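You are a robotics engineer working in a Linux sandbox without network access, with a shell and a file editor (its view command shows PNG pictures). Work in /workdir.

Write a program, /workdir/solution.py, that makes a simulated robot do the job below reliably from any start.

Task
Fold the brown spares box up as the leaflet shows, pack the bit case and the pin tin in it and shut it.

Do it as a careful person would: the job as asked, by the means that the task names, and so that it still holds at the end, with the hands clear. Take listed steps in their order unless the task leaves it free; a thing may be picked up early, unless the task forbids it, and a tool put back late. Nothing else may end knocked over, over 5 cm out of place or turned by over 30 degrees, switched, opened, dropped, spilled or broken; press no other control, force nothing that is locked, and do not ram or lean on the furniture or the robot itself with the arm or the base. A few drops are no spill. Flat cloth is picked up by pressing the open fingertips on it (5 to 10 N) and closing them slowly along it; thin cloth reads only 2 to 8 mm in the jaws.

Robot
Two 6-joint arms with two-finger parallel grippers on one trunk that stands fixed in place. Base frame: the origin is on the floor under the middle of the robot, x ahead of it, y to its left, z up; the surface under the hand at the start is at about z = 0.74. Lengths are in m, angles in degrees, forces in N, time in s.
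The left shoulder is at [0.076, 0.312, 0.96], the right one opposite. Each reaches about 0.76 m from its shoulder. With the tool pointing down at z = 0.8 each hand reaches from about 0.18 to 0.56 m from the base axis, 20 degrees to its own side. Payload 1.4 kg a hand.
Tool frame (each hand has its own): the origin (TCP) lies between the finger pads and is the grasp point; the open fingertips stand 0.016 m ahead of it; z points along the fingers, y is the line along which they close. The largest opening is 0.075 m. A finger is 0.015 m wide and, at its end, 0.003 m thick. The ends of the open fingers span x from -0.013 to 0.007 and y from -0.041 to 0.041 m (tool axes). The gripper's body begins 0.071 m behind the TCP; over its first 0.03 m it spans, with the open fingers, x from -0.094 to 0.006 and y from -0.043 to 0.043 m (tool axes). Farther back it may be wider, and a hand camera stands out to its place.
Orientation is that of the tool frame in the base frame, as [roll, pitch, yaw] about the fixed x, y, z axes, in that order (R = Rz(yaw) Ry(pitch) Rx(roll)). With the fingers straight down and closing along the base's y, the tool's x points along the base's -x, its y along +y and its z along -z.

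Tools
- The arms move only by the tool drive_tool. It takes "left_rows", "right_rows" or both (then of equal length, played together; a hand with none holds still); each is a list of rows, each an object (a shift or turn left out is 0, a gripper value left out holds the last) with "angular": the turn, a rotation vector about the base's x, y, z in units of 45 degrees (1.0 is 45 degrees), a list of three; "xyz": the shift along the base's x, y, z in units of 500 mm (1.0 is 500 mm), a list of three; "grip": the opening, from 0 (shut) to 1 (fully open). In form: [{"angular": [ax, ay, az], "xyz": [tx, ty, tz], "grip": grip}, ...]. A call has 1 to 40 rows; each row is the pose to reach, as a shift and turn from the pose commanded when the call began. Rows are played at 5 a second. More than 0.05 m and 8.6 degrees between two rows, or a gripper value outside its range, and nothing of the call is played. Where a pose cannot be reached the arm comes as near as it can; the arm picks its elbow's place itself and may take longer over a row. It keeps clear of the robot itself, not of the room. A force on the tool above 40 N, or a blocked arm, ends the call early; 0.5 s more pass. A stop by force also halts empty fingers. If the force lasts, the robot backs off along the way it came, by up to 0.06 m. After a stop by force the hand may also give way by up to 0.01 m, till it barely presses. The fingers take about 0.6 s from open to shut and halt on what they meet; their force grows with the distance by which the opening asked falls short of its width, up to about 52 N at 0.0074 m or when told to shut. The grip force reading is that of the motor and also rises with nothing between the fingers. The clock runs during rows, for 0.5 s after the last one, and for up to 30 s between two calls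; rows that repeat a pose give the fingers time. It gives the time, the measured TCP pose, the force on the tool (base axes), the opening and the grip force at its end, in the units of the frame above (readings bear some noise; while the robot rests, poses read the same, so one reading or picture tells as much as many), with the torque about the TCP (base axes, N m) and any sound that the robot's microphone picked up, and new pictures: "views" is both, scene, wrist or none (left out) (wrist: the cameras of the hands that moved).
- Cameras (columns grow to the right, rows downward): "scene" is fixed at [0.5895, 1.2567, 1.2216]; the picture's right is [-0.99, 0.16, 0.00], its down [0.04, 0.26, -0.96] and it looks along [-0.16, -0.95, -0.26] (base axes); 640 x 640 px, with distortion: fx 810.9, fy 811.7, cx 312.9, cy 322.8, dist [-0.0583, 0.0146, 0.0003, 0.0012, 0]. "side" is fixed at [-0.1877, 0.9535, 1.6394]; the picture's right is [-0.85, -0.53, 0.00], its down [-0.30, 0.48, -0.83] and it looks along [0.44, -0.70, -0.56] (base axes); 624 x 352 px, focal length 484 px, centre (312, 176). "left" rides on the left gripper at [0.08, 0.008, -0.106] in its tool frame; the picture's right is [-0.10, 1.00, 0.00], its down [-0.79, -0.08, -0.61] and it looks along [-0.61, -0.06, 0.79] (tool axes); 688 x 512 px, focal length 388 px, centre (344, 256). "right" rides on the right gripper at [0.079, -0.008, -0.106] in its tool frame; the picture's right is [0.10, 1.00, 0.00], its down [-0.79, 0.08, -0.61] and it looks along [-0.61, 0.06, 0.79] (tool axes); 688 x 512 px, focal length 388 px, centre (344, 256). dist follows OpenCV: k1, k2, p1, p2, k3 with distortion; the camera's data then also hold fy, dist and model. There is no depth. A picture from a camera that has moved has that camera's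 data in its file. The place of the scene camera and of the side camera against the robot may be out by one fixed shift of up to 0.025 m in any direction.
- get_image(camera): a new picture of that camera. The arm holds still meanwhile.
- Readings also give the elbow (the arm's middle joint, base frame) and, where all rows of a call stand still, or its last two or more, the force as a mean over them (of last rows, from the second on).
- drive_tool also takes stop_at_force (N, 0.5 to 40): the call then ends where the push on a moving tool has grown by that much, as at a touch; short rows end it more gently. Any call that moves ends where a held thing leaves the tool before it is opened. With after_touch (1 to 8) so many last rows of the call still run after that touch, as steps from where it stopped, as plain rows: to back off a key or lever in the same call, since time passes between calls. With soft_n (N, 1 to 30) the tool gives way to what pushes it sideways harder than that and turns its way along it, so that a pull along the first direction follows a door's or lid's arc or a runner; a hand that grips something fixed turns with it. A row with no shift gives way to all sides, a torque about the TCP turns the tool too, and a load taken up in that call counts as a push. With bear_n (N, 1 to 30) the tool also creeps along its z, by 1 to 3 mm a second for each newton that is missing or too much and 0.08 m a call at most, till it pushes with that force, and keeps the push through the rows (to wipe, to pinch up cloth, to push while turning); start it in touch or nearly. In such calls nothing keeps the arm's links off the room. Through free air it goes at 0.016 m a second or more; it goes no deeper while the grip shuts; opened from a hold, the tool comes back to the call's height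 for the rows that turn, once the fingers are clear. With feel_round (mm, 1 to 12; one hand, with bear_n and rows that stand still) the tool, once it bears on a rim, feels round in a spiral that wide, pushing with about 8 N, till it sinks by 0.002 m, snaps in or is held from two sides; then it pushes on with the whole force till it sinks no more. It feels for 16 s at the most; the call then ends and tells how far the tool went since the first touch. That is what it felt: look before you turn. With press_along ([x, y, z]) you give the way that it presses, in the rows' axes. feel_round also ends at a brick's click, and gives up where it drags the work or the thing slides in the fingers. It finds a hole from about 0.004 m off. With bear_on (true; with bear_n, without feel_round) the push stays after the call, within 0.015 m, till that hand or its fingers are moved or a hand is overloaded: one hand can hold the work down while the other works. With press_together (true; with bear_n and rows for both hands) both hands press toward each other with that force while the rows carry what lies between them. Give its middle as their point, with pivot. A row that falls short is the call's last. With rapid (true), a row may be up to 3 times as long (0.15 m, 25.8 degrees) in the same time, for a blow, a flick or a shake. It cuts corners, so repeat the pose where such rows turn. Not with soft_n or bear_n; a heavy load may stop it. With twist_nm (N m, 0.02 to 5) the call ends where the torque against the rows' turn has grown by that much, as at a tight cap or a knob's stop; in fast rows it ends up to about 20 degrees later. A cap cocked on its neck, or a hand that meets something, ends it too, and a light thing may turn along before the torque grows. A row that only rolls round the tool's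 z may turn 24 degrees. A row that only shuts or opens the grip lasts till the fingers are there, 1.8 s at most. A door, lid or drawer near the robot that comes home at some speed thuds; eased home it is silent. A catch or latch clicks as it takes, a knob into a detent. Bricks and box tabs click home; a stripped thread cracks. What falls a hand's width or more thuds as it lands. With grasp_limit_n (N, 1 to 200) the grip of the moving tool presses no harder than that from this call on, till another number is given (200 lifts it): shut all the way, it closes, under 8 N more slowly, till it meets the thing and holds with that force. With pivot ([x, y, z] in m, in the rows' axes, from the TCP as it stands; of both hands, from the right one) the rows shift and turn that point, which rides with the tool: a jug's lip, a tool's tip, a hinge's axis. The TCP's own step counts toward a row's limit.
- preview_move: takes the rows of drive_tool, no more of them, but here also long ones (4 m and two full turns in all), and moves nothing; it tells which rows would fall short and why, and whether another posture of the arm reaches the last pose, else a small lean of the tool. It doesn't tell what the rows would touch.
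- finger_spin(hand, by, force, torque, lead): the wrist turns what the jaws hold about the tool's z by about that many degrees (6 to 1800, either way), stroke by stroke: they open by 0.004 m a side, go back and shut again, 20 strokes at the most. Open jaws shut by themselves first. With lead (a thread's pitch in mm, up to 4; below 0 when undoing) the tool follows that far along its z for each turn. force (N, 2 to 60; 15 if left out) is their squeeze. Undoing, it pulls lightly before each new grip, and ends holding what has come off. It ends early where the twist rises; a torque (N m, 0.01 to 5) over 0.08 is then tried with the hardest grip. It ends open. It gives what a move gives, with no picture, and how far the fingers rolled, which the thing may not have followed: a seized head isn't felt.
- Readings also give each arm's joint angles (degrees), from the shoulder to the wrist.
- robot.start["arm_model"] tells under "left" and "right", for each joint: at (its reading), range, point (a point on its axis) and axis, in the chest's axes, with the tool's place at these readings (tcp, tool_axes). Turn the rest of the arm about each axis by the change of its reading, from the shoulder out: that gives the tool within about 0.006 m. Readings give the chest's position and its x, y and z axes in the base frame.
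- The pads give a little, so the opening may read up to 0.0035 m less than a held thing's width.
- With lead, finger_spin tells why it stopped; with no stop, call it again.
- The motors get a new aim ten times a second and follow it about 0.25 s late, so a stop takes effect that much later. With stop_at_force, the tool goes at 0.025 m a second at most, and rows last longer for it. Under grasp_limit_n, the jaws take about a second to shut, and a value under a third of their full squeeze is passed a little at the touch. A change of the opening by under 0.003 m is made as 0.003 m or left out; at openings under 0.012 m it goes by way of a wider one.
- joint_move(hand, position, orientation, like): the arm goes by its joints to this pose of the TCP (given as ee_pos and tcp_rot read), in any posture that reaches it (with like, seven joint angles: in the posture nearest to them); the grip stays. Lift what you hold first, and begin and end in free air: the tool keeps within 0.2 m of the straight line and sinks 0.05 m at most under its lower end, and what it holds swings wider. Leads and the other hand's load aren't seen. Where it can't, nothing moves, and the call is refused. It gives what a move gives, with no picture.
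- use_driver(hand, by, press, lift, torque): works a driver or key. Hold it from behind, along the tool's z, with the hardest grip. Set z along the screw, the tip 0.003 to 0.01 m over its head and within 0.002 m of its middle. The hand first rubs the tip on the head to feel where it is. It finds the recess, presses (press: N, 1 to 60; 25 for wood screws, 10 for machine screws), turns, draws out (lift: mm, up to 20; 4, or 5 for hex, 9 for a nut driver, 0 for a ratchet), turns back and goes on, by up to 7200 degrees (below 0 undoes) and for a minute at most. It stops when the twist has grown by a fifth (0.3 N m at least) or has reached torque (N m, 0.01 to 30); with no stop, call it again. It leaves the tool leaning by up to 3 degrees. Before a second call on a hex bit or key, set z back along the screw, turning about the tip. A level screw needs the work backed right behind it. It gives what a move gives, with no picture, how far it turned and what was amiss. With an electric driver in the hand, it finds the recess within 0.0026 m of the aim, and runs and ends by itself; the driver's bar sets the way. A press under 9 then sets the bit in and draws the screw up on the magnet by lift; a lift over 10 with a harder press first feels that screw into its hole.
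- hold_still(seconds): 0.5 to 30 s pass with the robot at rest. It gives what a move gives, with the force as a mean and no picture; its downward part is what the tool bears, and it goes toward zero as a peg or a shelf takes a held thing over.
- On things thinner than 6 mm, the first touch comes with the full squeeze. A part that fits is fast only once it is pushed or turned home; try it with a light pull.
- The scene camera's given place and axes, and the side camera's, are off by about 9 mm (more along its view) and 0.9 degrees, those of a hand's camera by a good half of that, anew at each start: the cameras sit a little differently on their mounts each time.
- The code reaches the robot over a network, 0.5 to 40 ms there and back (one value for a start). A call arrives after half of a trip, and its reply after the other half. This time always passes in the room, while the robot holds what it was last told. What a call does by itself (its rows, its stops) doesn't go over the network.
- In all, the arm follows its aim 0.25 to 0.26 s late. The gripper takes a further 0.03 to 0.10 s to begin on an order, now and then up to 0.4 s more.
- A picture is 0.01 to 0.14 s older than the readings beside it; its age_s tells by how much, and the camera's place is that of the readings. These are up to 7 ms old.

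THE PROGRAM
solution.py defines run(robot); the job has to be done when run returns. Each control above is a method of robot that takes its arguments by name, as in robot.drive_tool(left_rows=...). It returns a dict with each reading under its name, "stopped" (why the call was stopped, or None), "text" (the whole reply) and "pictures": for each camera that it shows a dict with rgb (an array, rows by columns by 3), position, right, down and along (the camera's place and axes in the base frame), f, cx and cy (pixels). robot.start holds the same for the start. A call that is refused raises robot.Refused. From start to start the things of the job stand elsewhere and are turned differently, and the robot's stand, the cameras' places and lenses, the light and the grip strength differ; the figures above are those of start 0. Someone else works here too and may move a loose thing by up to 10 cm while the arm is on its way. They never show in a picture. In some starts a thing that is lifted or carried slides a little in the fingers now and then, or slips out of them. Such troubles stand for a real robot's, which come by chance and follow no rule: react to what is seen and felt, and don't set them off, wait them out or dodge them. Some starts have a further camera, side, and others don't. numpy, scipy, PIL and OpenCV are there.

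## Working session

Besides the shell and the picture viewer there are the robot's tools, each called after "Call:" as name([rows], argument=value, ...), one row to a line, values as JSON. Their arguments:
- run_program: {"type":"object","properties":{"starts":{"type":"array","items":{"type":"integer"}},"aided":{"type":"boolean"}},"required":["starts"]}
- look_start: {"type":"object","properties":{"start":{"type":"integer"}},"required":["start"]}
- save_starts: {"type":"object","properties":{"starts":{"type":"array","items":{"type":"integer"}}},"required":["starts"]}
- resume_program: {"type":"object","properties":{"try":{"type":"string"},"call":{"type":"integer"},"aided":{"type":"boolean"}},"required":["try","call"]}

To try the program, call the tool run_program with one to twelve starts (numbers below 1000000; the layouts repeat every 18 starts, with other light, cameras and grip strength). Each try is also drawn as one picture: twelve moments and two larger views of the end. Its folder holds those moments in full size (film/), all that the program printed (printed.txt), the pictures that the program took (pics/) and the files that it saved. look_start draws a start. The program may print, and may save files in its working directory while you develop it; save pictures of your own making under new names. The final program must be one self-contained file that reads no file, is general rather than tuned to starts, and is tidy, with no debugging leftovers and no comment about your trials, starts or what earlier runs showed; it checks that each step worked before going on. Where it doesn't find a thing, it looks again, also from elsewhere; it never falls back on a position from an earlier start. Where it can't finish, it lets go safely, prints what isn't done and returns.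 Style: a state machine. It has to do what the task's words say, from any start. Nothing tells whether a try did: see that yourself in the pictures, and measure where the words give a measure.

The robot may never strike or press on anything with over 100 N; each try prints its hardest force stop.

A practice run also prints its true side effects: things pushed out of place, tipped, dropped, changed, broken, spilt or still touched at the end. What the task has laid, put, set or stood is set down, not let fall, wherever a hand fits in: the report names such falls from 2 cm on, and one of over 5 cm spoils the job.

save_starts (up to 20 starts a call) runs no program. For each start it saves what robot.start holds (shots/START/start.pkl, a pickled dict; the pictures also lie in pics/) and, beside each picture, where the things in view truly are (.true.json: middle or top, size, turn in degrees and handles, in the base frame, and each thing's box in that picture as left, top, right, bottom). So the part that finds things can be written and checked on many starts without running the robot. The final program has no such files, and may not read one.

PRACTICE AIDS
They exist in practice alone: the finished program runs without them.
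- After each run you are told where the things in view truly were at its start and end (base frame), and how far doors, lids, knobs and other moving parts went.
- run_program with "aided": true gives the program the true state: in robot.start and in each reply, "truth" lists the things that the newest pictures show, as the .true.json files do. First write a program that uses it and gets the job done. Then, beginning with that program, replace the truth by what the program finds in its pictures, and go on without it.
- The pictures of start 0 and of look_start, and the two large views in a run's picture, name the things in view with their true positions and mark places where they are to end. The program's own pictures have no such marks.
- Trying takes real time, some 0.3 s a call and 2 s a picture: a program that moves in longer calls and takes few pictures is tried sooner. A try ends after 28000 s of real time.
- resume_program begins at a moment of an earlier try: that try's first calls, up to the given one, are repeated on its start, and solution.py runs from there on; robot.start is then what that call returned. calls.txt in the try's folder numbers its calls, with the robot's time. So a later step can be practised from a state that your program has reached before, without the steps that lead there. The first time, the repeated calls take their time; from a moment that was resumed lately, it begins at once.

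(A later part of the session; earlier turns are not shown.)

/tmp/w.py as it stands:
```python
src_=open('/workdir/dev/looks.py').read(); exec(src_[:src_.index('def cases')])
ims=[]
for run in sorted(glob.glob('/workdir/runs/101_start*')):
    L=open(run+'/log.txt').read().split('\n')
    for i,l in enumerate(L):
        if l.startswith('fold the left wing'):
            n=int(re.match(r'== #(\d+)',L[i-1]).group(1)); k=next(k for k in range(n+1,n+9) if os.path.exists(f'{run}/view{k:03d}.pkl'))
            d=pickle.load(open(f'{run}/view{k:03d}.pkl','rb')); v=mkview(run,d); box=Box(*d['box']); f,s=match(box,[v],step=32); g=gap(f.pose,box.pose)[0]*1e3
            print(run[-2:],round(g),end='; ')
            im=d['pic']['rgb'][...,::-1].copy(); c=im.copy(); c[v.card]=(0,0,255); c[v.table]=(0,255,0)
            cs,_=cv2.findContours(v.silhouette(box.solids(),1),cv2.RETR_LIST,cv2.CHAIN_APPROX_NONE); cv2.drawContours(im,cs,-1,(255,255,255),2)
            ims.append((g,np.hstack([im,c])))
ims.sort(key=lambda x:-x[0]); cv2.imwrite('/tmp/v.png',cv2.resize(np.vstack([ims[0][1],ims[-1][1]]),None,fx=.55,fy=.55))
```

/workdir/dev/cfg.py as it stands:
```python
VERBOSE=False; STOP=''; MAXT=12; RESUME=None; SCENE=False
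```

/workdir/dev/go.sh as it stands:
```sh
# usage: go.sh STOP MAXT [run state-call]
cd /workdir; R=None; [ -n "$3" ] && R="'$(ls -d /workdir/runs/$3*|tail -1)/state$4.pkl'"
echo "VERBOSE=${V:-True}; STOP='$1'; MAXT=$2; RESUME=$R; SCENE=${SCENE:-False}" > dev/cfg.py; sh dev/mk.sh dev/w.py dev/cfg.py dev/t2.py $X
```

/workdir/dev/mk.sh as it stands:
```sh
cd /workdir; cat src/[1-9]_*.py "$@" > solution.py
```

```bash
cd /workdir; sed -n 1,300p src/6_fold.py
```

```text
# ---------------------------------------------------------------- folding

TRAY_PLACE = on_table(0.384, 0.087)       # where the box stands while its sides and front are folded up, ...
ROLL_PLACE = on_table(0.395, 0.083)       # ... while the front is rolled over, ...
LID_PLACE = on_table(0.34, 0.105, 7)      # ... and from then on
DRAG_SPOTS = ((0, 113), (48, 76), (-48, 76), (-83, 74), (-130, 68), (83, 74), (120, 70), (200, 70))


def swing(angle):
    """The back's and the lid's angles when the lid has been pushed this far round in all."""
    back = np.interp(angle, (73, 132, 145, 155, 165, 180), (40, 75, 82, 86, 88, 89))
    return {"back": back, "lid": angle - back}


class Folder(Bench):
    """The moves that fold the box. Creases spring back, so each is bent too far and held there."""

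    stuck = False           # whether the lid has been felt to stick
    lifted = frozenset()    # the sides that have been tipped up far enough for a finger to get under them
    twisted = frozenset()   # the sides whose wings have been twisted in, but not yet squeezed

    def at(self, spot, rot, opening=0.0, push=(0, 0, 0), at=(0, 0, 0)):
        return touch(self.box.pose, spot, rot, opening, push, at)

    def reached(self, side):
        """Where the hand's working point has got to, in the box frame (mm)."""
        return apply(inv(self.box.pose) @ self.rig[side].tool, self.rig[side].way.point) / MM

    def tipping(self, point, axis, degrees):
        """The motion that turns the box about a line of its own frame."""
        return self.box.pose @ about(np.array(point) * MM, axis, degrees) @ inv(self.box.pose)

    def on_base(self, side, v):
        e = SIDES[side]
        return self.at((0, v, CARD), hand(-e * 25, 22, -e * 65))

    def beside(self, side, v, z, lean=36, push=(0, 0, 0)):
        e = SIDES[side]
        return self.at((0, e * v, z), turn(X, -e * lean) @ hand(0, 0.45 * lean), push=push)

    def hold_down(self, side, way, newtons):
        self.travel({side: way.up(77)})
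        self.play({side: [way.up(12)]}, 0.2)
        self.play({side: [way, way.pressing(newtons)]}, 0.06)

    def let_go(self, side, opening=35):
        way = self.risen(side)
        self.play({side: [way, way.opened(opening)]}, grasp_limit_n=FULL_GRIP)
        self.lift(side)

    def grip(self, side, thickness, newtons=FULL_GRIP):
        """Shut the jaws on card."""
        self.play({side: [self.rig[side].way.opened(0)]}, hold=0.6, grasp_limit_n=newtons)
        if not thickness - 2.6 < self.rig[side].opening < thickness + 5:
            raise Trouble(f"the {side} hand has missed the card")

    def shift(self, side, way, goal):
        """Slide the box to the goal with the hand that grips it. Gives the hand's new waypoint."""
        way = way.moved(goal @ inv(self.box.pose))
        self.play({side: [way.pressing(1)]}, 0.06, 15, 0.4)
        self.box = self.box.at(goal)
        return way

    def drag(self, goal):
        """Slide the flat blank to the goal under two fingers. To turn it, they stand near its panels' corners."""
        avoid, poses = self.obstacles(), [blend(self.box.pose, goal, s) for s in np.linspace(0, 1.04, 5)]
        spots = [np.array([apply(where, np.array((u, e * v, CARD)) * MM) for where in poses])
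                 for side, e in SIDES.items() for u, v in DRAG_SPOTS if v < SIDE_FOLD or self.box[side + " side"] < 5]

        def track(side, path):
            for lean in (15, 5, 25, 35, 45):
                rot = turn(X, -SIDES[side] * 5) @ hand(0, lean, self.rig[side].facing(path.mean(0)) / 2)
                ways = [touch(pose(p=spot), (0, 0, 0), rot) for spot in path]
                if (self.fits(side, [ways[0].up(60), *ways, ways[-1].up(60)])
                        and self.fits(side, [ways[0].up(60), ways[0].up(14)], avoid)):
                    return ways

        pairs = [(left, right) for left, right in permutations(spots, 2) if (left - right)[:, 1].min() > 0.125]
        for pair in sorted(pairs, key=lambda pair: np.linalg.norm((pair[0] - pair[1])[2] - Y * 0.225)):
            tracks = {side: track(side, path) for side, path in zip(SIDES, pair)}
            if all(tracks.values()):
                self.approach({side: ways[0].up(60) for side, ways in tracks.items()})
                self.haul(tracks, 11)
                self.lift(*SIDES, by=45)
                self.box = self.box.at(goal)
                return
        raise Trouble("the blank is out of reach")

    def lift_side(self, side):
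        """Pinch a flat side's edge against a finger that stands on the base, and tip it up."""
        e, width = SIDES[side], 135 - SIDE_FOLD

        def pinch(tilt, span, opening, v=66):
            rot = turn(X, e * tilt) @ hand(0, 0.6 * max(0, tilt - 10) - 1)
            return self.at((0, e * v, CARD), rot, opening, (0, 0, -22), (3, -e * span / 2, 0))

        first = pinch(-4, WIDE, WIDE, 64)
        self.approach({side: first.pressing(0).up(67), OTHER[side]: self.beside(OTHER[side], 170, 130, 15)})
        self.play({side: [first.pressing(0).up(12)]}, 0.15)
        self.play({side: [first.pressing(0).up(1), first]}, 0.05)
        self.play({side: [pinch(tilt, 68, 50) for tilt in (-4, -4, *np.arange(-4, -0.9, 0.5))]}, 0.05, hold=0,
                  grasp_limit_n=15)
        inside, path = self.rig[side].opening - width, []
        for angle in range(4, 60, 4):
            edge = inside + width * cos(angle), width * sin(angle) - CARD / 2
            if bearing(edge) < 24:
                tilt = bearing(edge)
                path.append(pinch(tilt, np.hypot(*edge), 50))
        self.play({side: path}, 0.08, 25, 0.6)
        if self.rig[side].squeeze > 3:
            self.lifted |= {side}
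        wide = pinch(tilt, WIDE, WIDE)
        self.play({side: [wide, wide.pressing(0), wide.pressing(0).up(7), pinch(0, WIDE, WIDE).pressing(0).up(57)]},
                  grasp_limit_n=FULL_GRIP)

    def fold_side(self, side):
        e, other = SIDES[side], OTHER[side]

        def arc(angle, newtons=0.0, radius=30.0):
            c, s = cos(angle), sin(angle)
            return self.beside(side, SIDE_FOLD + radius * c + 3 * s, CARD / 2 + radius * s - 3 * c,
                               push=(0, -e * newtons * s, newtons * c))

        hold = self.on_base(other, e * 5)
        self.approach({side: self.beside(side, 130, 70, 15), other: hold.up(77)})
        self.play({side: [self.beside(side, 151, 25, 28)], other: [hold.up(17)]}, 0.2)
        self.play({side: [self.beside(side, 145, 12), self.beside(side, 138, 2.5)],
                   other: [hold, hold.pressing(18)]}, 0.06)
        path = [arc(a, min(5, a / 8), max(30, 40 - a / 5)) for a in (*range(20, 136, 8), 138)]
        self.lifted -= {side}
        self.play({side: [self.beside(side, 131, 3), arc(12, 1, 38), *path[:4]]}, 0.05, hold=0)
        if e * self.reached(side)[1] > 127:
            raise Trouble(f"the finger has not got under the {side} side")
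        self.play({side: path[4:]}, 0.05, hold=4)
        self.play({side: [arc(a) for a in range(135, 55, -15)] + [self.beside(side, 120, 60)]})
        self.lift(side, other)

    def on_ear(self, side, end, angle, radius):
        """The spot low on an ear's outside where a fingertip pushes it, and the push's direction."""
        name, k = f"{side} {end} ear", 1 if end == "back" else -1
        return self.box.on(name, (k * (EAR_FOLD + radius), SIDES[side] * 107, -6), {name: angle, side + " side": 82})

    def fold_back_ear(self, side):
        """Push the ear round with the inner finger, and squeeze it against the side."""
        e = SIDES[side]

        def jaws(spot, angle, opening, push=(0, 0, 0)):
            rot = turn(X, -e * np.interp(angle, (0, 45, 85), (17, 26, 0))) @ hand(0, np.interp(angle, (0, 45), (14, 5)))
            return self.at(spot, rot, opening, push, (0, -e * opening / 2, 0))

        def ear(angle, newtons=0.0):
            spot, normal = self.on_ear(side, "back", angle, np.interp(angle, (15, 45, 75, 105), (36, 31, 31, 36)))
            return jaws(spot, angle, np.interp(angle, (40, 74), (0, 117 - e * spot[1])), normal * newtons)

        self.play({side: [ear(-25).up(60), ear(-25)]}, 0.15)
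        self.play({side: [ear(a, 1.7 * (a > 0)) for a in range(-25, 76, 10)]}, 0.06, hold=0)
        self.play({side: [ear(a, 2) for a in range(85, 126, 10)]}, 0.06, hold=0)
        self.play({side: [jaws((37, e * 76, 18), 125, 16)]}, 0.02, hold=3)
        self.play({side: [ear(a) for a in range(120, 74, -15)] + [ear(75).up(60)]})

    def fold_front_ear(self, side):
        e = SIDES[side]

        def ear(angle, newtons=0.0):
            lean, toward, radius = (np.interp(angle, (0, 45, 90, 135), values) for values in
                                    ((38, 31, 20, 12), (100, 66, 32, 35), (42, 41, 39, 36)))
            spot, normal = self.on_ear(side, "front", angle, radius)
            return self.at(spot, hand(-e * (110 + max(0, angle) / 9), lean, -e * toward), push=normal * newtons)

        self.play({side: [self.at((-60, e * 150, 110), hand(-e * 70, 20, -e * 90)), ear(-25).up(60), ear(-25)]}, 0.15)
        self.play({side: [ear(a, 2.6 * (a > 0)) for a in (*range(-25, 136, 12), 138)]}, 0.07, hold=3)
        self.play({side: [ear(a) for a in range(135, 44, -15)] + [ear(45).up(60)]}, 0.12)

    def fold_ears(self, side, ends):
        """Fold the side's ears at these ends in, and push the side upright again."""
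        e, other = SIDES[side], OTHER[side]
        hold = self.on_base(other, -e * 50)
        self.approach({side: self.beside(side, 150, 110, 15), other: hold.up(77)})
        self.hold_down(other, hold, 20)
        for end in ends:
            (self.fold_front_ear if end == "front" else self.fold_back_ear)(side)
        outside = [self.beside(side, 130, 90, 25), self.beside(side, 125, 30, 25)]
        self.play({side: outside + [self.beside(side, 92, 30, 25, (0, -2 * e, 0))]}, 0.12, hold=1.6)
        self.play({side: outside[::-1]}, 0.12)
        self.lift(other)

    def on_side(self, side, u, angle, lean):
        """The open jaws astride a standing side."""
        e = SIDES[side]
        spot, _ = self.box.on(side + " side", (u, e * 107, CARD / 2), {side + " side": angle})
        return self.at(spot, turn(X, -e * (90 - angle)) @ hand(0, lean), 30)

    def scoop(self, spot, angle, lean, push):
        """The left hand's lower finger under the left edge of a panel that has swung so far up
        (> 0: toward the robot), at this spot of the box frame."""
        rot = turn(Y, -angle / 3.5)
        tip = spot + rot @ (10 * sin(0.7 * angle), 0, -8)
        return self.at(np.maximum(tip, (-np.inf, -np.inf, 5.5)), rot @ turn(X, -60) @ hand(0, lean), WIDE, push,
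                       (0, WIDE / 2, 0))

    def raise_front(self):
        """Tilt the box by its right side, slip a finger under the front and swing that up."""
        def arc(angle, share=1.0, v=76):
            radius, lean = 54 + 0.2 * max(0, angle - 30), np.interp(angle, (50, 90), (-14, -9))
            force = share * spring(angle) / (radius * MM)
            return self.scoop((-FOLD - radius * cos(angle), v, CARD / 2 + radius * sin(angle)), -angle, lean,
                              (force * sin(angle), -share * angle / 30, force * cos(angle)))

        wall, outside = self.on_side("right", 0, self.box["right side"], 5), arc(0, 0, 114)
        self.approach({"right": wall.up(60), "left": outside.up(70)})
        self.play({"right": [wall], "left": [outside.up(10)]}, 0.15)
        self.grip("right", CARD)
        wall, pivot = wall.opened(0), self.box.on("right side", (0, -107, CARD / 2))[0]
        tilt = self.tipping((253, 0, 0), Y, 5) @ self.tipping(pivot, X, 18)
        self.play({"right": [wall.moved(tilt)], "left": [outside.up(6)]}, 0.05, 15)
        self.play({"left": [arc(0, 0).up(6)]}, 0.06)
        self.play({"right": [wall.up(5)]}, 0.04, 15)
        self.let_go("right", 30)
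        self.hold_down("right", self.at((-12, -25, CARD), hand(45, 34, 80)), 24)
        self.play({"left": [arc(a) for a in (*range(24, 61, 9), 65, 71, 77, 83, 90)]}, 0.06, hold=4)
        self.play({"left": [arc(a, 0) for a in range(81, 53, -9)] + [arc(54, 0, 140), self.beside("left", 170, 110)]})
        self.lift("right")

    def roll_front(self):
        """Push the front upright, roll it over the ears, squeeze it flat and let its tabs into their slots."""
        def jaws(spot, lean, opening, finger, push):
            return self.at(spot, turn(Y, -lean) @ hand(-90, 22), opening, push, (3, finger * opening / 2, 0))

        def curl(front, roll, lean, push, opening=0.0, away=0.0):
            spot, _ = self.box.on("inner", (INNER_FOLD - 24, 36, -away - 3 * cos(roll)),
                                  {"front": front, "top": roll / 2, "inner": roll / 2})
            return jaws(spot, lean, opening, 1, push)

        def cup(front, lean=36, opening=72, away=0.0):
            """The jaws round a front that is rolled already, but not latched."""
            spot, normal = self.box.on("front", (-FOLD - 37, 36, -away), {"front": front})
            way = jaws(spot, lean, opening, -1, normal * max(0, front - 52) / 10)
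            return replace(way, point=way.point * (1, -1, 1))

        def squeeze(z, opening, lean, push):
            return jaws((-64, 36, z), lean, opening, -1, push)

        wall = self.take("right", self.on_side("right", 15, self.box["right side"], 3), CARD, FULL_GRIP, ROLL_PLACE)
        self.play({"right": [way.pressing(12) for way in (wall, self.on_side("right", 15, 88, 3).opened(0))]}, 0.05, 20)
        self.look({"right side": 88, "front": self.box["front"]}, ["left"])

        front = self.box["front"]
        angles = np.linspace(front, 88, 6)
        if self.box["top"] + self.box["inner"] < 50:
            first = curl(front - 4, 0, 19, (0, 0, 0), away=12)
            moves = ([curl(a, 0, 24, (2.4 * (a - front) / (88 - front), 0, 0)) for a in angles],
                     [curl(88, a, 24, (3.8, 0, 0), 2.5 * a) for a in (5, 10, 15, 20)],
                     [curl(88, a, 23, (4.9 - a / 36, 0, (30 - a) / 8), 50) for a in range(30, 91, 10)])
        else:
            first = cup(front, away=10)
            moves = ([cup(a) for a in angles], [cup(88, 36, 40), cup(88, 20, 42)])
        self.travel({"left": first.moved(pose(p=(-0.026, 0, 0.06)))})
        self.play({"left": [first.moved(pose(p=(-0.017, 0, 0.022))), first]}, 0.12)
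        for path in moves:
            self.play({"left": path}, 0.05, hold=0.4)
        if self.reached("left")[0] < -42:
            raise Trouble("the front has not rolled over")
        self.play({"left": [squeeze(28, 40, 15, (2, 0, -8)), squeeze(24, 36, 8, (1, 0, -6)),
                            squeeze(20, 33, 3, (0, 0, -4))]}, 0.04)
        self.play({"left": [squeeze(17, 26, 0, (0, 0, -3)), squeeze(15, 22, 0, (0, 0, -2)),
                            squeeze(13, 10, 0, (0, 0, -2)).opened(0)]}, 0.01, hold=1)
        self.let_go("right", 30)
        self.seat_tabs()

    def seat_tabs(self):
        """Slacken the grip on the rolled front under the right hand's push, until its tabs slip home and click."""
        squeezing = self.rig["left"].way.pressing(5)
        top = self.at((self.reached("left")[0] + 9, -52, 47), hand(15, 30, 85))
        self.play({"right": [top.up(43), top.up(8)]})
        self.play({"right": [top.up(1), top.pressing(18)]}, 0.05, hold=0.6)
        for opening, newtons in ((0, 24), (0, 15), (0, 10), (0, 6), (14, FULL_GRIP), (0, FULL_GRIP)) * 3:
            self.play({"left": [squeezing.opened(opening)]}, hold=1, grasp_limit_n=newtons)
            if self.latched:
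                break
        way = self.risen("left")
        self.play({"left": [way, way.opened(30 if self.latched else 60)]}, grasp_limit_n=FULL_GRIP)
        self.lift(*SIDES, by=60)

    def take(self, side, way, thickness, newtons, goal):
        """Come down on a wall, grip it and slide the box to the goal. Gives the hand's waypoint."""
        self.approach({side: way.up(65)})
        self.play({side: [way]}, 0.12)
        self.grip(side, thickness, newtons)
        return self.shift(side, way.opened(0), goal)

    def grab_front(self, lean=35):
        return self.take("right", self.at((-58.3, -50, 24), hand(90, lean), 35), 3 * CARD, 16, LID_PLACE)

    def slide(self, goal):
        """Take the box to the goal by a standing side, which spares the front's tabs."""
        motion, avoid = goal @ inv(self.box.pose), self.obstacles()
        for u, lean, side in product((-10, 20, -30), (5, 17, -7, 30), self.standing_sides()):
            way = self.on_side(side, u, self.box[side + " side"], lean).up(7)
            ways = [way.up(65), way, way.moved(motion), way.moved(motion).up(65)]
            if self.fits(side, ways) and self.fits(side, [way.up(65), way.up(35)], avoid):
```

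```bash
cd /workdir; sed -n 301,530p src/6_fold.py
```

```text
                self.park(OTHER[side])
                self.take(side, way, CARD, FULL_GRIP, goal)
                return self.let_go(side, 30)
        raise Trouble("the box is out of reach")

    def standing_sides(self):
        return [side for side in SIDES if self.box[side + " side"] > 55]

    def raise_back(self):
        """Tilt the box by its front, slip a finger under the lid and swing lid and back up."""
        def arc(angle, share=1.0, v=108):
            lid = min(angle / 4, 15) + max(0, angle - 105)
            force = share * (spring(angle - lid) / 0.105 if angle <= 105 else spring(lid) / 0.062)
            spot, _ = self.box.on("lid", (FOLD + 105, v, CARD / 2), {"back": angle - lid, "lid": lid})
            return self.scoop(spot, angle, 10, (-force * sin(angle), -share * angle / 60, force * cos(angle)))

        front, outside = self.grab_front(), arc(0, 0, 143)
        self.travel({"left": outside.up(70)})
        self.play({"left": [outside.up(10)], "right": [front.moved(self.tipping((-63, 0, 0), Y, -9))]}, 0.15, 30)
        self.play({"left": [outside.up(5), arc(0, 0).up(5)]}, 0.06)
        self.play({"left": [arc(15)], "right": [front.pressing(12)]}, 0.04, 15)
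        self.play({"left": [arc(a) for a in (*range(20, 61, 10), *range(70, 116, 9))]}, 0.08, hold=3)
        self.play({"left": [arc(a, 0) for a in range(105, 55, -10)] + [arc(55, 0, 160), self.beside("left", 180, 140)]})
        self.let_go("right")

    def astride(self, side, panel, spot, slant, angles=None, push=(0, 0, 0)):
        """The shut jaws on both faces of a panel, come from its far edge at a slant from the hand's side."""
        e, motion = SIDES[side], self.box.local(panel, angles)
        rot = motion[:3, :3] @ turn(Z, e * slant) @ ((0, 0, -1), (e, 0, 0), (0, -e, 0))
        return self.at(apply(motion, np.array(spot) * (1, e, 1) * MM) / MM, rot, 0, push)

    def on_wing(self, side, angles=None, push=(0, 0, 0)):
        return self.astride(side, side + " wing", (LID_FOLD + 75, WING_FOLD + 21, CARD / 2), 38, angles, push)

    def leftward(self, way, mm):
        return way.moved(pose(p=self.box.pose[:3, 1] * mm * MM))

    def crease_lid(self):
        """Tilt the box until the left wing is in reach, and bend the lid against the back by it."""
        back, lid = self.box["back"], self.box["lid"]

        def bent(angle, share=1.0):
            force = share * spring(angle, 2 * WING_FOLD) / (WALL * MM)
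            return self.on_wing("left", {"lid": angle}, (force * sin(back), 0, -force * cos(back)))

        front, tilt = self.grab_front(), pose(p=X * 0.012) @ self.tipping((-63, 0, 0), Y, -25)
        self.play({"right": [front.moved(tilt).pressing(3)]}, 0.15)
        rot = self.on_wing("left", {"lid": lid + 8}).pose[:3, :3]
        wing = Way(tilt @ pose(rot, self.on_wing("left").pose[:3, 3]), 50)
        self.travel({"left": self.leftward(wing, 40)})
        self.play({"left": [wing]}, 0.08)
        self.grip("left", CARD)
        self.play({"left": [bent(30)], "right": [replace(front, push=self.box.pose[:3, :3] @ (-2, 0, -12))]}, 0.08, 25)
        self.play({"left": [bent(45), bent(64)]}, 0.08, 25, 3)
        self.play({"left": [bent(52, 0.6), bent(40, 0.2), bent(32, 0)]}, 0.08, 25)
        way = self.risen("left").opened(30)
        self.play({"left": [way, way.back(50)]})
        self.let_go("right")

    def twist_wing(self, side):
        def wing(angle):
            return self.on_wing(side, {side + " wing": angle})

        first = self.on_wing(side).opened(50)
        self.travel({side: first.back(40)})
        self.play({side: [first]}, 0.08)
        self.grip(side, CARD)
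        self.twisted |= {side}
        self.play({side: [wing(a) for a in np.linspace(self.box[side + " wing"], 134, 13)]}, hold=3)
        self.play({side: [wing(a) for a in np.linspace(134, 80, 6)] + [wing(80).opened(25)]
                   + [wing(a).opened(35).back(50) for a in (80, 60, 40, 20)]})

    def squeezing(self, side, out, slant):
        """The waypoints on which the jaws come to a standing wing, so far out on the lid; those on which
        a fingertip pushes it inward and squeezes it against the lid; and those on which they leave."""
        def jaws(v, before, behind, push=(0, 0), out=out):
            push = self.box.local("lid")[:3, :3] @ (0, -SIDES[side] * push[0], push[1])
            return self.astride(side, "lid", (LID_FOLD + out, v, (before - behind) / 2), slant, None,
                                push).opened(before + behind)

        return ([jaws(118, 25, 10)],
                [jaws(97, 26, 10), jaws(90, 29, 9, (1.2, 0.3)), jaws(82, 27, 4, (2.5, 0)), jaws(72, 23, 0, (3.5, 0)),
                 jaws(64, 16, 0, (4, 0)), jaws(58, 10, 0, (4, 0))],
                [jaws(60, 25, 0), jaws(62, 42, 0), jaws(62, 50, 7), jaws(112, 50, 7, out=2 * out - 12)])

    def squeeze_wing(self, side):
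        come, inward, leave = self.squeezing(side, 76, 60)
        hold = self.rig[OTHER[side]].way
        against = [replace(hold, push=-way.push, point=apply(inv(hold.pose) @ way.pose, way.point)) for way in inward]
        self.rig.reset(side)
        self.play({side: come})
        self.play({side: inward, OTHER[side]: against}, 0.04, hold=3)
        self.twisted -= {side}
        self.play({side: leave, OTHER[side]: [hold]}, 0.08)

    def square_wings(self):
        """Squeeze both wings once more, each hand against the other."""
        come, inward, leave = (dict(zip(SIDES, paths)) for paths in
                               zip(*(self.squeezing(side, 56, 52) for side in SIDES)))
        self.approach({side: path[0].back(30) for side, path in come.items()})
        self.play(come)
        self.play(inward, 0.04, hold=3)
        self.play(leave, 0.08)
        self.stuck = False

    def on_lid(self, side):
        """The waypoints from which, and on which, this hand clamps the lid clear of the wing."""
        hold = self.astride(side, "lid", (FLAP_FOLD - 10, 47 if self.box[side + " wing"] > 30 else 58, CARD / 2), 63)
        return [hold.opened(50).back(44), hold.opened(50)]

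    def clamp(self, side):
        self.play({side: self.on_lid(side)[1:]}, 0.08)
        self.grip(side, CARD)

    def unclamp(self, side):
        way = self.rig[side].way.opened(30)
        self.play({side: [way, way.back(44)]})

    def hand_over(self, taker):
        self.travel({taker: self.on_lid(taker)[0]})
        self.clamp(taker)
        self.unclamp(OTHER[taker])

    def rock(self, side, degrees):
        """Tilt the box about the foot of its front by the clamped lid."""
        way, motions = self.rig[side].way, [self.tipping((-63, 0, 0), Y, s * degrees) for s in (0.5, 1)]
        self.play({side: [way.moved(motion) for motion in motions]}, 0.08, 25)
        self.box = self.box.at(motions[-1] @ self.box.pose)

    def fold_wing(self, side):
        """Tilt the box into reach by its lid, with the other hand if that has room, and have that hand hold it.
        A twist sets the wing nearly square, and a squeeze so square that it will pass inside the side."""
        other, tilt = OTHER[side], self.box["back"] + self.box["lid"] - 100
        lifter = max(other, side, key=lambda arm: min(0.015, self.leeway(self.on_lid(arm)[0].hull())))
        self.approach({OTHER[lifter]: self.beside(OTHER[lifter], 130, 190, 15), lifter: self.on_lid(lifter)[0]})
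        self.clamp(lifter)
        self.rock(lifter, tilt)
        if lifter == side:
            self.hand_over(other)
        if side not in self.twisted:
            self.twist_wing(side)
        self.squeeze_wing(side)
        self.box = self.box.bent({side + " wing": 89})
        if lifter == side:
            self.hand_over(side)
        self.rock(lifter, -tilt)
        self.unclamp(lifter)

    def fold_flap(self):
        """Tilt the box until the flap is in reach, and twist that in, giving with the lid."""
        back, lid = self.box["back"], self.box["lid"]

        def flap(angle):
            give = np.clip(143 - back - lid - 0.8 * angle, 51 - back - lid, 0) / 2
            return self.astride("left", "flap", (FLAP_FOLD + 14, 40, CARD / 2), 28,
                                {"back": back + give, "lid": lid + give, "flap": angle})

        front, tilt = self.grab_front(lean=45), self.tipping((-63, 0, 0), Y, -12)
        self.play({"right": [front.moved(tilt).pressing(3)]})
        first = flap(self.box["flap"]).moved(tilt).opened(50)
        self.travel({"left": self.leftward(first, 65)})
        self.play({"left": [first]}, 0.08)
        self.grip("left", CARD)
        angles = np.linspace(self.box["flap"] + 18, 112, 11)
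        self.play({"left": [flap(a) for a in angles], "right": [front.pressing(10)]}, hold=4)
        last = flap(62).opened(30)
        self.play({"left": [flap(a) for a in np.linspace(112, 62, 6)] + [last, last.back(50)]})
        self.lift("left", by=50)
        self.let_go("right")

    def ridge(self, angle, flap, share=0.0, away=0.0, wide=None, newtons=0.0):
        """The right hand's jaws across the ridge between lid and flap, bending the flap that far in;
        or, with `wide` (opening, lean), only the finger on the lid."""
        angles = {**swing(angle), "flap": flap}
        lid, lid_normal = self.box.on("lid", (FLAP_FOLD - 22, -5, -away - (0 if wide else 3)), angles)
        tip, flap_normal = self.box.on("flap", (FLAP_FOLD + 21, -5, -away), angles)
        lever = (tip - self.box.on("lid", (LID_FOLD, 0, 0), angles)[0]) * MM
        fu, fz = share * np.linalg.solve([flap_normal[::2], (-lever[2], lever[0])],
                                         (0.195 * max(0, flap - 60), spring(angles["lid"], 2 * WING_FOLD)))
        opening, lean = wide or (np.linalg.norm(lid - tip), bearing((lid - tip)[::2]))
        return self.at(lid, turn(Y, -lean) @ hand(90, 30), opening, (fu, 0, fz) + newtons * lid_normal,
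                       (3, -opening / 2, 0))

    def backstop(self, away=0.0, newtons=0.0):
        return self.at((68 + away, -5, 33), hand(-75, 32, -125), push=(-newtons, 0, 0))

    def shut(self):
        """Hold the box down by a corner and swing the lid over; then back it from behind,
        bend the flap in behind the front and press it home."""
        def swinging(angle, away=0.0):
            wide = 72, np.interp(angle, (75, 130), (12, 0))
            return self.ridge(angle, 62, away=away, wide=wide, newtons=0.02 * (angle - rest))

        def check(angle, u):
            """The finger on the lid must have got this far, or a wing has come down on a side."""
            self.stuck = self.reached("right")[0] > u
            if self.stuck:
                self.play({"right": [swinging(a) for a in np.linspace(angle, rest, 9)] + [first, first.back(70)]}, 0.06)
                raise Trouble("the lid has stuck")

        rest = self.box["back"] + self.box["lid"]
        first = swinging(rest, 16 + 45 * cos(rest))
        corner = self.at((-55.5, 78, 47), hand(-80, 48, -86), 4, at=(6, 0, 0))
        self.approach({"left": corner.up(60), "right": first.back(70)})
        self.play({"left": [corner.up(8)], "right": [first]})
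        self.play({"left": [corner.up(1), corner.pressing(15)]}, 0.05)
        self.play({"right": [swinging(angle) for angle in np.linspace(rest, 138, 9)]}, 0.06, hold=0.4)
        check(138, 5)
        self.play({"left": [corner, corner.up(5).back(50)], "right": [swinging(138), swinging(142)]})
        self.play({"left": [self.beside("left", 150, 120)], "right": [swinging(149)]}, 0.12, hold=0.4)
        check(149, -7)
        self.play({"left": [self.backstop(14).up(70), self.backstop(14)]}, 0.12)
        self.play({"left": [self.backstop()], "right": [self.ridge(149, 62, newtons=1)]}, 0.04)
        tuck = ([self.ridge(149, flap, 0.45) for flap in (70, 80, 88, 95, 100, 104)]
                + [self.ridge(angle, 104, 0.45) for angle in (152, 157, 160, 163, 165, 167)])
        self.play({"right": tuck, "left": [self.backstop(0, max(0, way.push @ self.box.pose[:3, 0] - 1))
                                           for way in tuck]}, 0.03, 15)
        home = [self.ridge(167, 104, wide=wide, newtons=2) for wide in ((35, 15), (42, -6))]
        home += [self.ridge(angle, 90, wide=(42, -6), newtons=n) for angle, n in ((174, 3), (178, 3.5))]
        self.play({"right": home, "left": [self.backstop(0, 1)]}, 0.03, 15, 2)
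        self.play({"left": [self.backstop(8)]})
        self.lift(*SIDES)
        self.play({side: [self.leftward(self.risen(side), 60 * e)] for side, e in SIDES.items()}, 0.15)
```

```bash
cd /workdir; cat src/7_pack.py src/8_job.py; cat dev/t2.py
```

```text
# ---------------------------------------------------------------- packing

SLOTS = {"bit case": -35, "pin tin": 37}                  # v of each item's place in the box
HOMES = {"left": (0.35, 0.34), "right": (0.35, -0.11)}    # where each hand has things best in reach
PACKING_LEANS = (15, 7, 22, 29)                           # those that keep the hand off lid and front
HOVER, LOW, HIGH = 70, 14, 53                             # heights of looking, carrying and passing the walls, mm


def raised(where, mm):
    return pose(p=Z * mm * MM) @ where


def holding(where, lean):
    """The open jaws across an item."""
    return touch(where, (0, 0, 3.5 + 7 * sin(lean)), hand(0, lean), WIDE - 3)


class Packer(Bench):
    """The moves that fetch the items, park them and put them in the box. A plan is
    the hand to use, its waypoints from hovering over the item on, and the skill to use them."""

    def packed(self, name):
        if name not in self.items:
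            return False
        u, v, _ = apply(inv(self.box.pose), item_solid(name, self.items[name])).T / MM
        v = v * np.sign(SLOTS[name])
        return self.box["top"] > 30 and -54 < u.min() and u.max() < 58 and -8 < v.min() and v.max() < 81

    def in_the_way(self, name, zone):
        return name in self.items and (footprint([item_solid(name, self.items[name])]) & zone).any()

    def hands_for(self, name):
        return sorted(SIDES, key=lambda side: np.linalg.norm(self.items[name][:2, 3] - self.rig[side].points[0, :2]))

    def clear(self, name, poses, height):
        """Whether the item can pass through these poses at this height (mm)."""
        solids = self.box.solids() + [item_solid(other, self.items[other]) for other in self.items if other != name]
        blocked = footprint([solid for solid in solids if solid[:, 2].max() > TABLE + (height - 4) * MM])
        blocked = (distance_to(blocked) < 0.008) | (self.room < 0.008)
        blocked &= distance_to(footprint([item_solid(name, poses[0])])) > 0.008
        swept = [item_solid(name, blend(a, b, s)) for a, b in zip(poses, poses[1:]) for s in np.linspace(0, 1, 12)]
        return not (footprint(swept) & blocked).any()

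    def grips(self, side, where, leans, avoid):
        """An item's poses, either way round, and the leans in which this hand can take it."""
        for lean, flip in product(leans, (0, 180)):
            way = holding(where @ pose(turn(Z, flip)), lean)
            if self.fits(side, [way, way.up(HOVER)], avoid):
                yield where @ pose(turn(Z, flip)), lean

    def towpaths(self, name, side, ends, avoid):
        """The waypoints on which a fingertip on the item's top can tow it to one of the ends."""
        start = self.items[name]
        facing = self.rig[side].facing(start[:3, 3])

        def on_top(where, along, lean, turned, aside):
            return touch(pose(p=apply(where, X * along * MM)), (0, 0, ITEMS[name][2] + 2),
                         hand(facing + turned, lean, facing + aside))

        def coming(along, lean, *turns):
            return [on_top(start, along, 0.65 * lean, *turns).back(90).opened(WIDE), on_top(start, along, lean, *turns)]

        postures = product((0, 17, -17), (20, 32, 42, 52, 8, 62), (0, 60, -60, 100, -100), (0, 35, -35, 70, -70))
        postures = islice((posture for posture in postures if self.fits(side, coming(*posture)[::-1], avoid)), 16)
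        for end, (along, lean, *turns) in product(ends, postures):
            there = on_top(end, along, 20, *turns)
            ways = [*coming(along, lean, *turns), there, there.up(HOVER).opened(WIDE)]
            if self.fits(side, ways[:0:-1], avoid):
                yield ways

    def plan_packing(self, name):
        avoid = self.obstacles(name)
        for side in self.hands_for(name):
            slot, over, beside = (self.box.pose @ pose(p=np.array(spot) * MM) for spot in
                                  ((0, SLOTS[name], CARD), (-8, SLOTS[name], HIGH), (10, SIDES[side] * 155, 0)))
            for where, lean in self.grips(side, self.items[name], PACKING_LEANS, avoid):
                if np.abs(apply(inv(self.box.pose), where[:3, 3])[:2]).max() < SIDE_FOLD * MM:
                    route = [raised(where, HIGH)]
                else:
                    height = LOW if self.clear(name, [where, beside], LOW) else HIGH
                    route = [raised(where, height), raised(beside, height), raised(beside, HIGH)]
                ways = [holding(stop, lean) for stop in (*route, over, raised(slot, 32), slot)]
                narrow = [way.opened(ITEMS[name][1]) for way in ways]
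                if self.fits(side, narrow[:-2], avoid) and self.fits(side, narrow[-3:]):
                    ways = [holding(where, lean).up(HOVER), holding(where, lean), *ways]
                    return side, ways, partial(self.carry, into_box=True)
        return self.plan_parking(name, footprint([]))

    def plan_parking(self, name, zone):
        """Take the item as near to a hand's home as can be, outside the zone: carried, or else towed."""
        avoid, start = self.obstacles(name), self.items[name]
        others = [item_solid(other, self.items[other]) for other in self.items if other != name]
        space = np.min([distance_to(footprint(self.box.solids() + others)), distance_to(zone) + 0.02, self.room], 0)
        for side in self.hands_for(name):
            spots = np.array(list(product(np.arange(0.23, 0.58, 0.02), np.arange(-0.45, 0.55, 0.02))))
            spots = spots[(look_up(space, spots) > 0.065) & (SIDES[side] * (spots[:, 1] - self.box.pose[1, 3]) > 0)]
            spots = sorted(spots, key=lambda spot: np.linalg.norm(spot - HOMES[side]))
            for where, lean in self.grips(side, start, (15, 5, 27, 38), avoid):
                for spot, turned in product(spots[:25], (0, 40, -40, 80, -80)):
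                    end = on_table(*spot, self.rig[side].facing(spot) + turned)
                    ways = [holding(where, lean).up(HOVER)] + [holding(stop, lean) for stop in
                                                               (where, raised(where, LOW), raised(end, LOW), end)]
                    if (self.fits(side, [holding(end, 15).up(HOVER), holding(end, 15)], avoid)
                            and self.clear(name, [where, end], LOW) and self.fits(side, ways[2:], avoid)):
                        return side, ways, self.carry
            ends = (on_table(*spot, yaw_of(start)) for spot in spots if np.linalg.norm(spot - start[:2, 3]) > 0.03)
            ends = islice((end for end in ends if self.clear(name, [start, end], 0)), 25)
            ends = sorted(ends, key=lambda end: not any(self.grips(side, end, PACKING_LEANS[:2], avoid)))
            if ways := next(self.towpaths(name, side, ends, avoid), None):
                return side, ways, self.tow
        raise Trouble(f"no way to take the {name}")

    def sight(self, name, side):
        """Note the item from where the hand is or else from either side of there; forget it if it isn't seen."""
        way, avoid = self.risen(side), self.obstacles()
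        misfit = self.note_item(name, [self.rig.view(side)])
        for turned in (60, -60):
            path = [way, way.up(30), way.up(30).moved(about(way.pose[:3, 3], Z, turned))]
            if misfit > 16 and self.fits(side, path, avoid):
                self.play({side: path}, hold=0.4)
                misfit = self.note_item(name, [self.rig.view(side)])
                self.play({side: path[::-1]})
        if misfit > 16:
            self.items.pop(name)
            raise Trouble(f"the {name} is not where it was")

    def move(self, name, plan):
        """Hover over the item until a picture from there bears the plan out, and follow that."""
        for _ in range(4):
            (side, ways, skill), expected = plan(), self.items[name]
            self.park(OTHER[side])
            self.travel({side: ways[0]})
            self.sight(name, side)
            for found in (self.items[name], self.items[name] @ pose(turn(Z, 180))):
                distance, angle = gap(found, expected)
                if distance < 0.009 and angle < 8:
                    skill(name, side, [way.moved(found @ inv(expected)) for way in ways[:2]] + ways[2:])
                    return self.sight(name, side)
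        raise Trouble(f"no steady view of the {name}")

    def carry(self, name, side, ways, into_box=False):
        """Grip the item at the second waypoint and let it go at the last."""
        width, arm = ITEMS[name][1], self.rig[side]
        pick, *path = (way.opened(width - 16) for way in ways[1:])
        self.play({side: ways[:2]}, 0.12)
        self.play({side: [pick]}, hold=0.8, grasp_limit_n=30)
        held = arm.opening
        if abs(held - width) > 6:
            raise Trouble(f"the {name} is not in the jaws")
        try:
            for way in path:
                if into_box and way is path[-2]:
                    self.confirm(side)
                self.play({side: [way]}, 0.04 if way is path[-1] else 0.14, carrying=True)
                if arm.opening < width - 6:
                    raise Trouble(f"the {name} has slipped out")
        except Trouble:
            self.items.pop(name)
            if arm.opening > width - 6:
                self.put_back(side, pick)
            raise
        loose = ways[-1].opened(held + 10)
        self.play({side: [loose, loose, loose.up(25), loose.up(HOVER).opened(held + 20)]}, grasp_limit_n=FULL_GRIP)

    def put_back(self, side, pick):
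        """Take what the hand holds back to where it was picked up, and lower it until it rests on something."""
        self.rig.relax(side)
        now, over = self.rig[side].way.opened(pick.opening), pick.up(HIGH + CARD)
        self.play({side: [now.up((over.pose - now.pose)[2, 3] / MM), over]}, carrying=True)
        self.play({side: [pick]}, 0.03, carrying=True, stop_at_force=8)

    def tow(self, name, side, ways):
        _, a, b, away = ways
        self.haul({side: [a, b]}, 8)
        self.play({side: [away]}, 0.12)

    def find(self, name):
        """Look for an item: over the whole table, then from close by at each part of it."""
        if self.note_item(name, self.survey()) < 30:
            return
        for side, spot in product(SIDES, product((0.3, 0.58), (0.12, 0.36))):
            target = np.array(spot) * (1, SIDES[side])
            way = viewpoint(target, self.rig[side].facing(target), 0.5 * target[0] - 0.05, 0.36)
            if self.fits(side, [way], self.obstacles()):
                self.park(OTHER[side])
                self.travel({side: way})
                if self.note_item(name, [self.rig.view(side)]) < 30:
                    return


# ---------------------------------------------------------------- the state machine

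# the part of the table that the hands need for folding
WORK_ROOM = np.array([(0.2, 0.31), (0.5, 0.36), (0.56, 0.28), (0.48, -0.06), (0.39, -0.105), (0.26, -0.075)])


@dataclass
class State:
    """A step of the job: whether it is done, how to do it, and the angles it is to leave."""
    name: str
    done: bool
    action: Callable
    angles: dict = field(default_factory=dict)
    tries: int = 4


def stages(where, goal):
    """The poses by way of which the box goes to the goal: a long turn is made there, in parts."""
    turned = wrap(yaw_of(goal) - yaw_of(where))
    if abs(turned) < 50:
        return [goal]
    parts = int(abs(turned) / 55) + 1
    return [on_table(*goal[:2, 3], yaw_of(where) + turned * i / parts)
            for i in range(int(gap(where, goal)[0] < 0.025), parts + 1)]


class Job(Folder, Packer):
    failed = False   # whether the last state ran into trouble

    def swept(self, poses):
        """The table map's cells that the box needs to pass through these poses."""
        return distance_to(footprint([solid for a, b in zip(poses, poses[1:]) for s in np.linspace(0, 1, 12)
                                      for solid in self.box.at(blend(a, b, s)).solids()])) < 0.012

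    def placing(self, folding):
        """The states that bring the box to its place and keep the items out of its and the hands' way."""
        goal = LID_PLACE if self.latched else TRAY_PLACE
        distance, angle = gap(self.box.pose, goal)
        slack = 0.4 if self.failed else 2 if not folding else 1.2 if self.box["left side"] > 9 else 0.7
        placed = distance < 0.014 * slack and angle < 4 * slack
        poses = [self.box.pose] + ([self.box.pose] if placed else stages(self.box.pose, goal))
        room = footprint([WORK_ROOM] if folding else [])
        for name in ITEMS:
            yield State(f"move the {name} out of the way",
                        self.packed(name) or not self.in_the_way(name, self.swept(poses[:2]) | room & placed),
                        partial(self.move, name, partial(self.plan_parking, name, self.swept(poses) | room)), tries=8)
        yield State("put the box in place", placed,
                    partial(self.slide if self.standing_sides() else self.drag, poses[1]), tries=14)

    def states(self):
        """All states in the leaflet's order."""
        yield State("find the blank", self.calibrated, self.calibrate, tries=3)
        if not self.calibrated:
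            return
        box = self.box
        shut, folding = box["back"] + box["lid"] > 170, box["flap"] < 45
        if not shut:
            for name in ITEMS:
                yield State(f"find the {name}", name in self.items, partial(self.find, name), tries=8)
            yield from self.placing(folding)
        if not self.latched:
            for side in SIDES:
                name = side + " side"
                yield State(f"lift the {name}", box[name] > (9 if side in self.lifted else 30),
                            partial(self.lift_side, side), {name: 16}, 8)
                upright = box[name] > (55 if box[side + " back ear"] > 30 else 67)
                yield State(f"fold the {name} up", upright, partial(self.fold_side, side), {name: 77})
            for side in SIDES:
                ends = [end for end in ("back", "front") if box[f"{side} {end} ear"] < 65]
                yield State(f"fold the {side} ears in", not ends and box[side + " side"] > 69,
                            partial(self.fold_ears, side, ends),
                            {side + " side": 78, side + " front ear": 88, side + " back ear": 88})
            yield State("fold the front up", box["front"] > 30, self.raise_front, {"front": 45})
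        yield State("roll the front over until its tabs click", self.latched, self.roll_front,
                    {**ROLLED, "left side": 88, "right side": 88})
        yield State("fold the back up", box["back"] > 32, self.raise_back, {"back": 44, "lid": 1})
        yield State("crease the lid", box["lid"] > 20, self.crease_lid, {"lid": 31})
        for side in SIDES:
            name = side + " wing"
            yield State(f"fold the {name} in", box[name] > 70 and side not in self.twisted,
                        partial(self.fold_wing, side), {name: 89})
        yield State("fold the flap in", not folding, self.fold_flap, {"flap": 61})
        for name in ITEMS:
            yield State(f"pack the {name}", shut or self.packed(name),
                        partial(self.move, name, partial(self.plan_packing, name)), tries=8)
        yield State("square the wings", not self.stuck, self.square_wings)
        yield State("shut the lid", shut, self.shut, {**swing(180), "flap": 87})

    def back_off(self, side):
        """Stop pushing, let go and draw the hand away."""
        self.rig.relax(side)
        arm = self.rig[side]
        way = arm.way.opened(min(WIDE, arm.opening + 16))
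        self.play({side: [way]}, hold=0.6, grasp_limit_n=FULL_GRIP)
        for path in ([way.back(35), way.back(35).up(40)], [way.back(35)], [way.up(50)],
                     [self.homeward(side, way, 30).up(35)]):
            if way.pose[2, 3] < TABLE + 0.22 and self.fits(side, path, leeway=0):
                return self.play({side: path}, 0.08)

    def attempt(self, action, *arguments):
        """Run an action. Gives whether it went through; if not, the hands are left free."""
        try:
            action(*arguments)
            return True
        except Trouble as trouble:
            print("  trouble:", trouble)
        for side in SIDES:
            with suppress(Trouble):
                self.back_off(side)
        return False

    def run(self):
        tries = Counter()
        while state := next((state for state in self.states() if not state.done), None):
            tries[state.name] += 1
            if tries[state.name] > state.tries:
                break
            print(state.name)
            self.failed = not self.attempt(state.action)
            if self.calibrated and not any(self.attempt(self.look, state.angles) for _ in range(2)):
                break
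        self.attempt(self.park, *SIDES)
        undone = [state.name for state in self.states() if not state.done]
        print("Not done: " + "; ".join(undone) if undone else "The box is folded, packed and shut.")


def run(robot):
    Job(robot).run()
_print=print; LOG=open('log.txt','w',buffering=1)
def print(*a,**k): _print(*a,file=LOG,**k)
class Stop(Exception): pass
_refine=refine
def refine(*a,**k):
    r=_refine(*a,**k)
    if 'free' not in k: print('   refine',r[1],round(r[2],2))
    return r
_rf=robust_fit
def robust_fit(res,sp):
    x=_rf(res,sp); f=res(x); print('cal rms %.2f mean %.2f'%(f.std(),np.abs(f).mean()),len(f)//6,*[v for a in x[3:].reshape(2,18) for v in (a[:3]*1e3,np.degrees(a[6:12]),a[12:15]*1e3)]); return x
def run(robot):
    spy=Spy(robot)
    if RESUME: spy.start=pickle.load(open('/workdir/shots/1/start.pkl','rb'))
    job=Job(spy); spy_on(job,spy); t0=time.time()
    if RESUME: load(job,spy,RESUME)
    def states():
        if job.calibrated and spy.off is None and 'B' in spy.truth: spy.off=job.box.pose@inv(spy.pose()); print('off',(job.box.pose-inv(spy.off)@job.box.pose)[:2,3]*1000,round(yaw_of(spy.off),1))
        if job.calibrated and SCENE and spy.__dict__.get('shot')!=spy.n:
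            a=spy.truth.get('box leaflet'); spy.get_image(camera='scene'); spy.shot=spy.n; b=spy.truth.get('box leaflet')
            if a and b and a['centre']!=b['centre']: print('  trouble: LEAFLET',a['centre'],b['centre'])
        if job.calibrated: save(job,spy)
        for st in Job.states(job):
            if not st.done and spy.__dict__.get('shown')!=spy.n:
                spy.shown=spy.n
                print(f'== #{spy.n} t={spy.t:.0f} real={time.time()-t0:.0f}',*[f'{short(n)} {w[:2,3]*1000}'+(f' err{(inv(spy.pose(n))@w)[:2,3]*1000} {(yaw_of(inv(spy.pose(n))@w)+90)%180-90:.0f}' if n in spy.truth else '') for n,w in job.items.items()])
                if STOP and re.search(STOP,st.name): raise Stop()
                again=spy.__dict__.get('prev')==st.name and not st.name.startswith(('put','move','pack')); spy.prev=st.name
                spy.troubles=spy.__dict__.get('troubles',0)+again
                if spy.troubles>=MAXT: raise Stop()
            yield st
    job.states=states
    def attempt(action,*a):
        ok=Job.attempt(job,action,*a); spy.troubles=getattr(spy,'troubles',0)+(not ok) if 'troubles' in spy.__dict__ else int(not ok)
        if spy.troubles>=MAXT: raise Stop()
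        return ok
    job.attempt=attempt
    try: job.run()
    except Stop: pass
    _print('calls',spy.n,'real',round(time.time()-t0),'troubles',spy.__dict__.get('troubles'),open('log.txt').read().split('\n')[-2][:200])
```

```bash
cd /workdir; cp -r src /tmp/src_115; V=True sh dev/go.sh '' 6 114_start130 324; tail -3 runs/114_start130/log.txt | cut -c1-200; grep -n "^== #32" runs/114_start130/log.txt
```

```text
== #396 t=778 real=1214 bc [ 701.7 -253.8] err[ 6.  -0.2] 0 pt [349.1 397.1] err[-0.9  8.2] 0
== #397 t=782 real=1219 bc [ 701.7 -253.8] err[ 6.  -0.2] 0 pt [349.1 397.1] err[-0.9  8.2] 0
Not done: pack the bit case; pack the pin tin; shut the lid
176:== #324 t=668 real=1032 bc [ 701.7 -253.8] err[ 6.  -0.2] 0 pt [349.4 397.4] err[-0.5  8.5] -1
```

Call:
resume_program(try="runs/114_start130", call=324, aided=true)

```text
start 130: the program ran to its end; ended at 861 s after 107 calls; force stops 0; side effects: none; picture: runs/115_start130/film.png
truly, at the start (base frame, m): brown spares box middle [0.465, -0.073, 0.741], turned -85.0 degrees; bit case middle [0.621, -0.22, 0.749], turned -168.0 degrees; brown spares box inside top [0.466, -0.073, 0.743], turned -85.0 degrees; pin tin middle [0.529, 0.251, 0.749], turned -38.0 degrees; brown spares box inner wall middle [0.333, -0.085, 0.741], turned to 0.0 degrees (shut 90.0, open 0.0); brown spares box wall top middle [0.357, -0.083, 0.741], turned to -0.0 degrees (shut 90.0, open 0.0); brown spares box right front ear middle [0.39, -0.194, 0.741], turned to -0.0 degrees (shut 90.0, open 0.0); brown spares box front wall middle [0.382, -0.081, 0.741], turned to -0.0 degrees (shut 90.0, open 0.0); brown spares box right side middle [0.475, -0.186, 0.741], turned to 0.0 degrees (shut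 90.0, open 0.0); brown spares box left front ear middle [0.37, 0.031, 0.741], turned to -0.0 degrees (shut 90.0, open 0.0); brown spares box left side middle [0.454, 0.039, 0.741], turned to 0.0 degrees (shut 90.0, open 0.0); brown spares box right back ear middle [0.557, -0.179, 0.741], turned to 0.0 degrees (shut 90.0, open 0.0); brown spares box back wall middle [0.548, -0.066, 0.741], turned to -0.0 degrees (shut 90.0, open 0.0); brown spares box left back ear middle [0.537, 0.046, 0.741], turned to 0.0 degrees (shut 90.0, open 0.0); brown spares box right lid wing middle [0.637, -0.161, 0.741], turned to 0.0 degrees (shut 90.0, open 0.0); brown spares box lid middle [0.625, -0.059, 0.741], turned to -0.0 degrees (shut 90.0, open 0.0)
truly, at the end (base frame, m): brown spares box middle [0.341, 0.103, 0.741], turned -82.0 degrees; bit case middle [0.346, 0.067, 0.752], turned -172.0 degrees; pin tin middle [0.338, 0.142, 0.752], turned 8.0 degrees; brown spares box left side middle [0.329, 0.193, 0.763], turned to 91.4 degrees (shut 90.0, open 0.0); brown spares box left lid wing middle [0.335, 0.188, 0.766], turned to 95.1 degrees (shut 90.0, open 0.0); brown spares box left front ear middle [0.275, 0.158, 0.762], turned to 89.6 degrees (shut 90.0, open 0.0); brown spares box wall top middle [0.284, 0.095, 0.785], turned to 77.0 degrees (shut 90.0, open 0.0); brown spares box left back ear middle [0.39, 0.177, 0.762], turned to 89.4 degrees (shut 90.0, open 0.0); brown spares box lid middle [0.348, 0.104, 0.782], turned to 95.0 degrees (shut 90.0, open 0.0); brown spares box inner wall middle [0.287, 0.095, 0.765], turned to 101.9 degrees (shut 90.0, open 0.0); brown spares box front wall middle [0.28, 0.094, 0.763], turned to 89.5 degrees (shut 90.0, open 0.0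); brown spares box lid flap middle [0.292, 0.096, 0.763], turned to 84.5 degrees (shut 90.0, open 0.0); brown spares box back wall middle [0.404, 0.111, 0.763], turned to 87.3 degrees (shut 90.0, open 0.0); brown spares box right front ear middle [0.292, 0.031, 0.763], turned to 89.6 degrees (shut 90.0, open 0.0); brown spares box right lid wing middle [0.358, 0.018, 0.766], turned to 93.0 degrees (shut 90.0, open 0.0); brown spares box right back ear middle [0.408, 0.044, 0.763], turned to 89.8 degrees (shut 90.0, open 0.0)
truly, parts that move: brown spares box inner wall turns from 90 (shut) to 0 (open) degrees: 0 at the start, 0 to 109.7 on the way, 101.9 at the end; brown spares box wall top turns from 90 (shut) to 0 (open) degrees: -0 at the start, -0 to 86.8 on the way, 77 at the end; brown spares box right front ear turns from 90 (shut) to 0 (open) degrees: -0 at the start, -4.4 to 154 on the way, 89.6 at the end; brown spares box front wall turns from 90 (shut) to 0 (open) degrees: -0 at the start, -0 to 91.3 on the way, 89.5 at the end; brown spares box right side turns from 90 (shut) to 0 (open) degrees: 0 at the start, -0.1 to 136.5 on the way, 89.6 at the end; brown spares box left front ear turns from 90 (shut) to 0 (open) degrees: -0 at the start, -3.1 to 150.7 on the way, 89.6 at the end; brown spares box left side turns from 90 (shut) to 0 (open) degrees: 0 at the start, -0.2 to 135.9 on the way, 91.4 at the end; brown spares box right back ear turns from 90 (shut) to 0 (open) degrees: 0 at the start, -4.4 to 163.6 on the way, 89.8 at the end
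calls 431 real 282 troubles 1 The box is folded, packed and shut.
```

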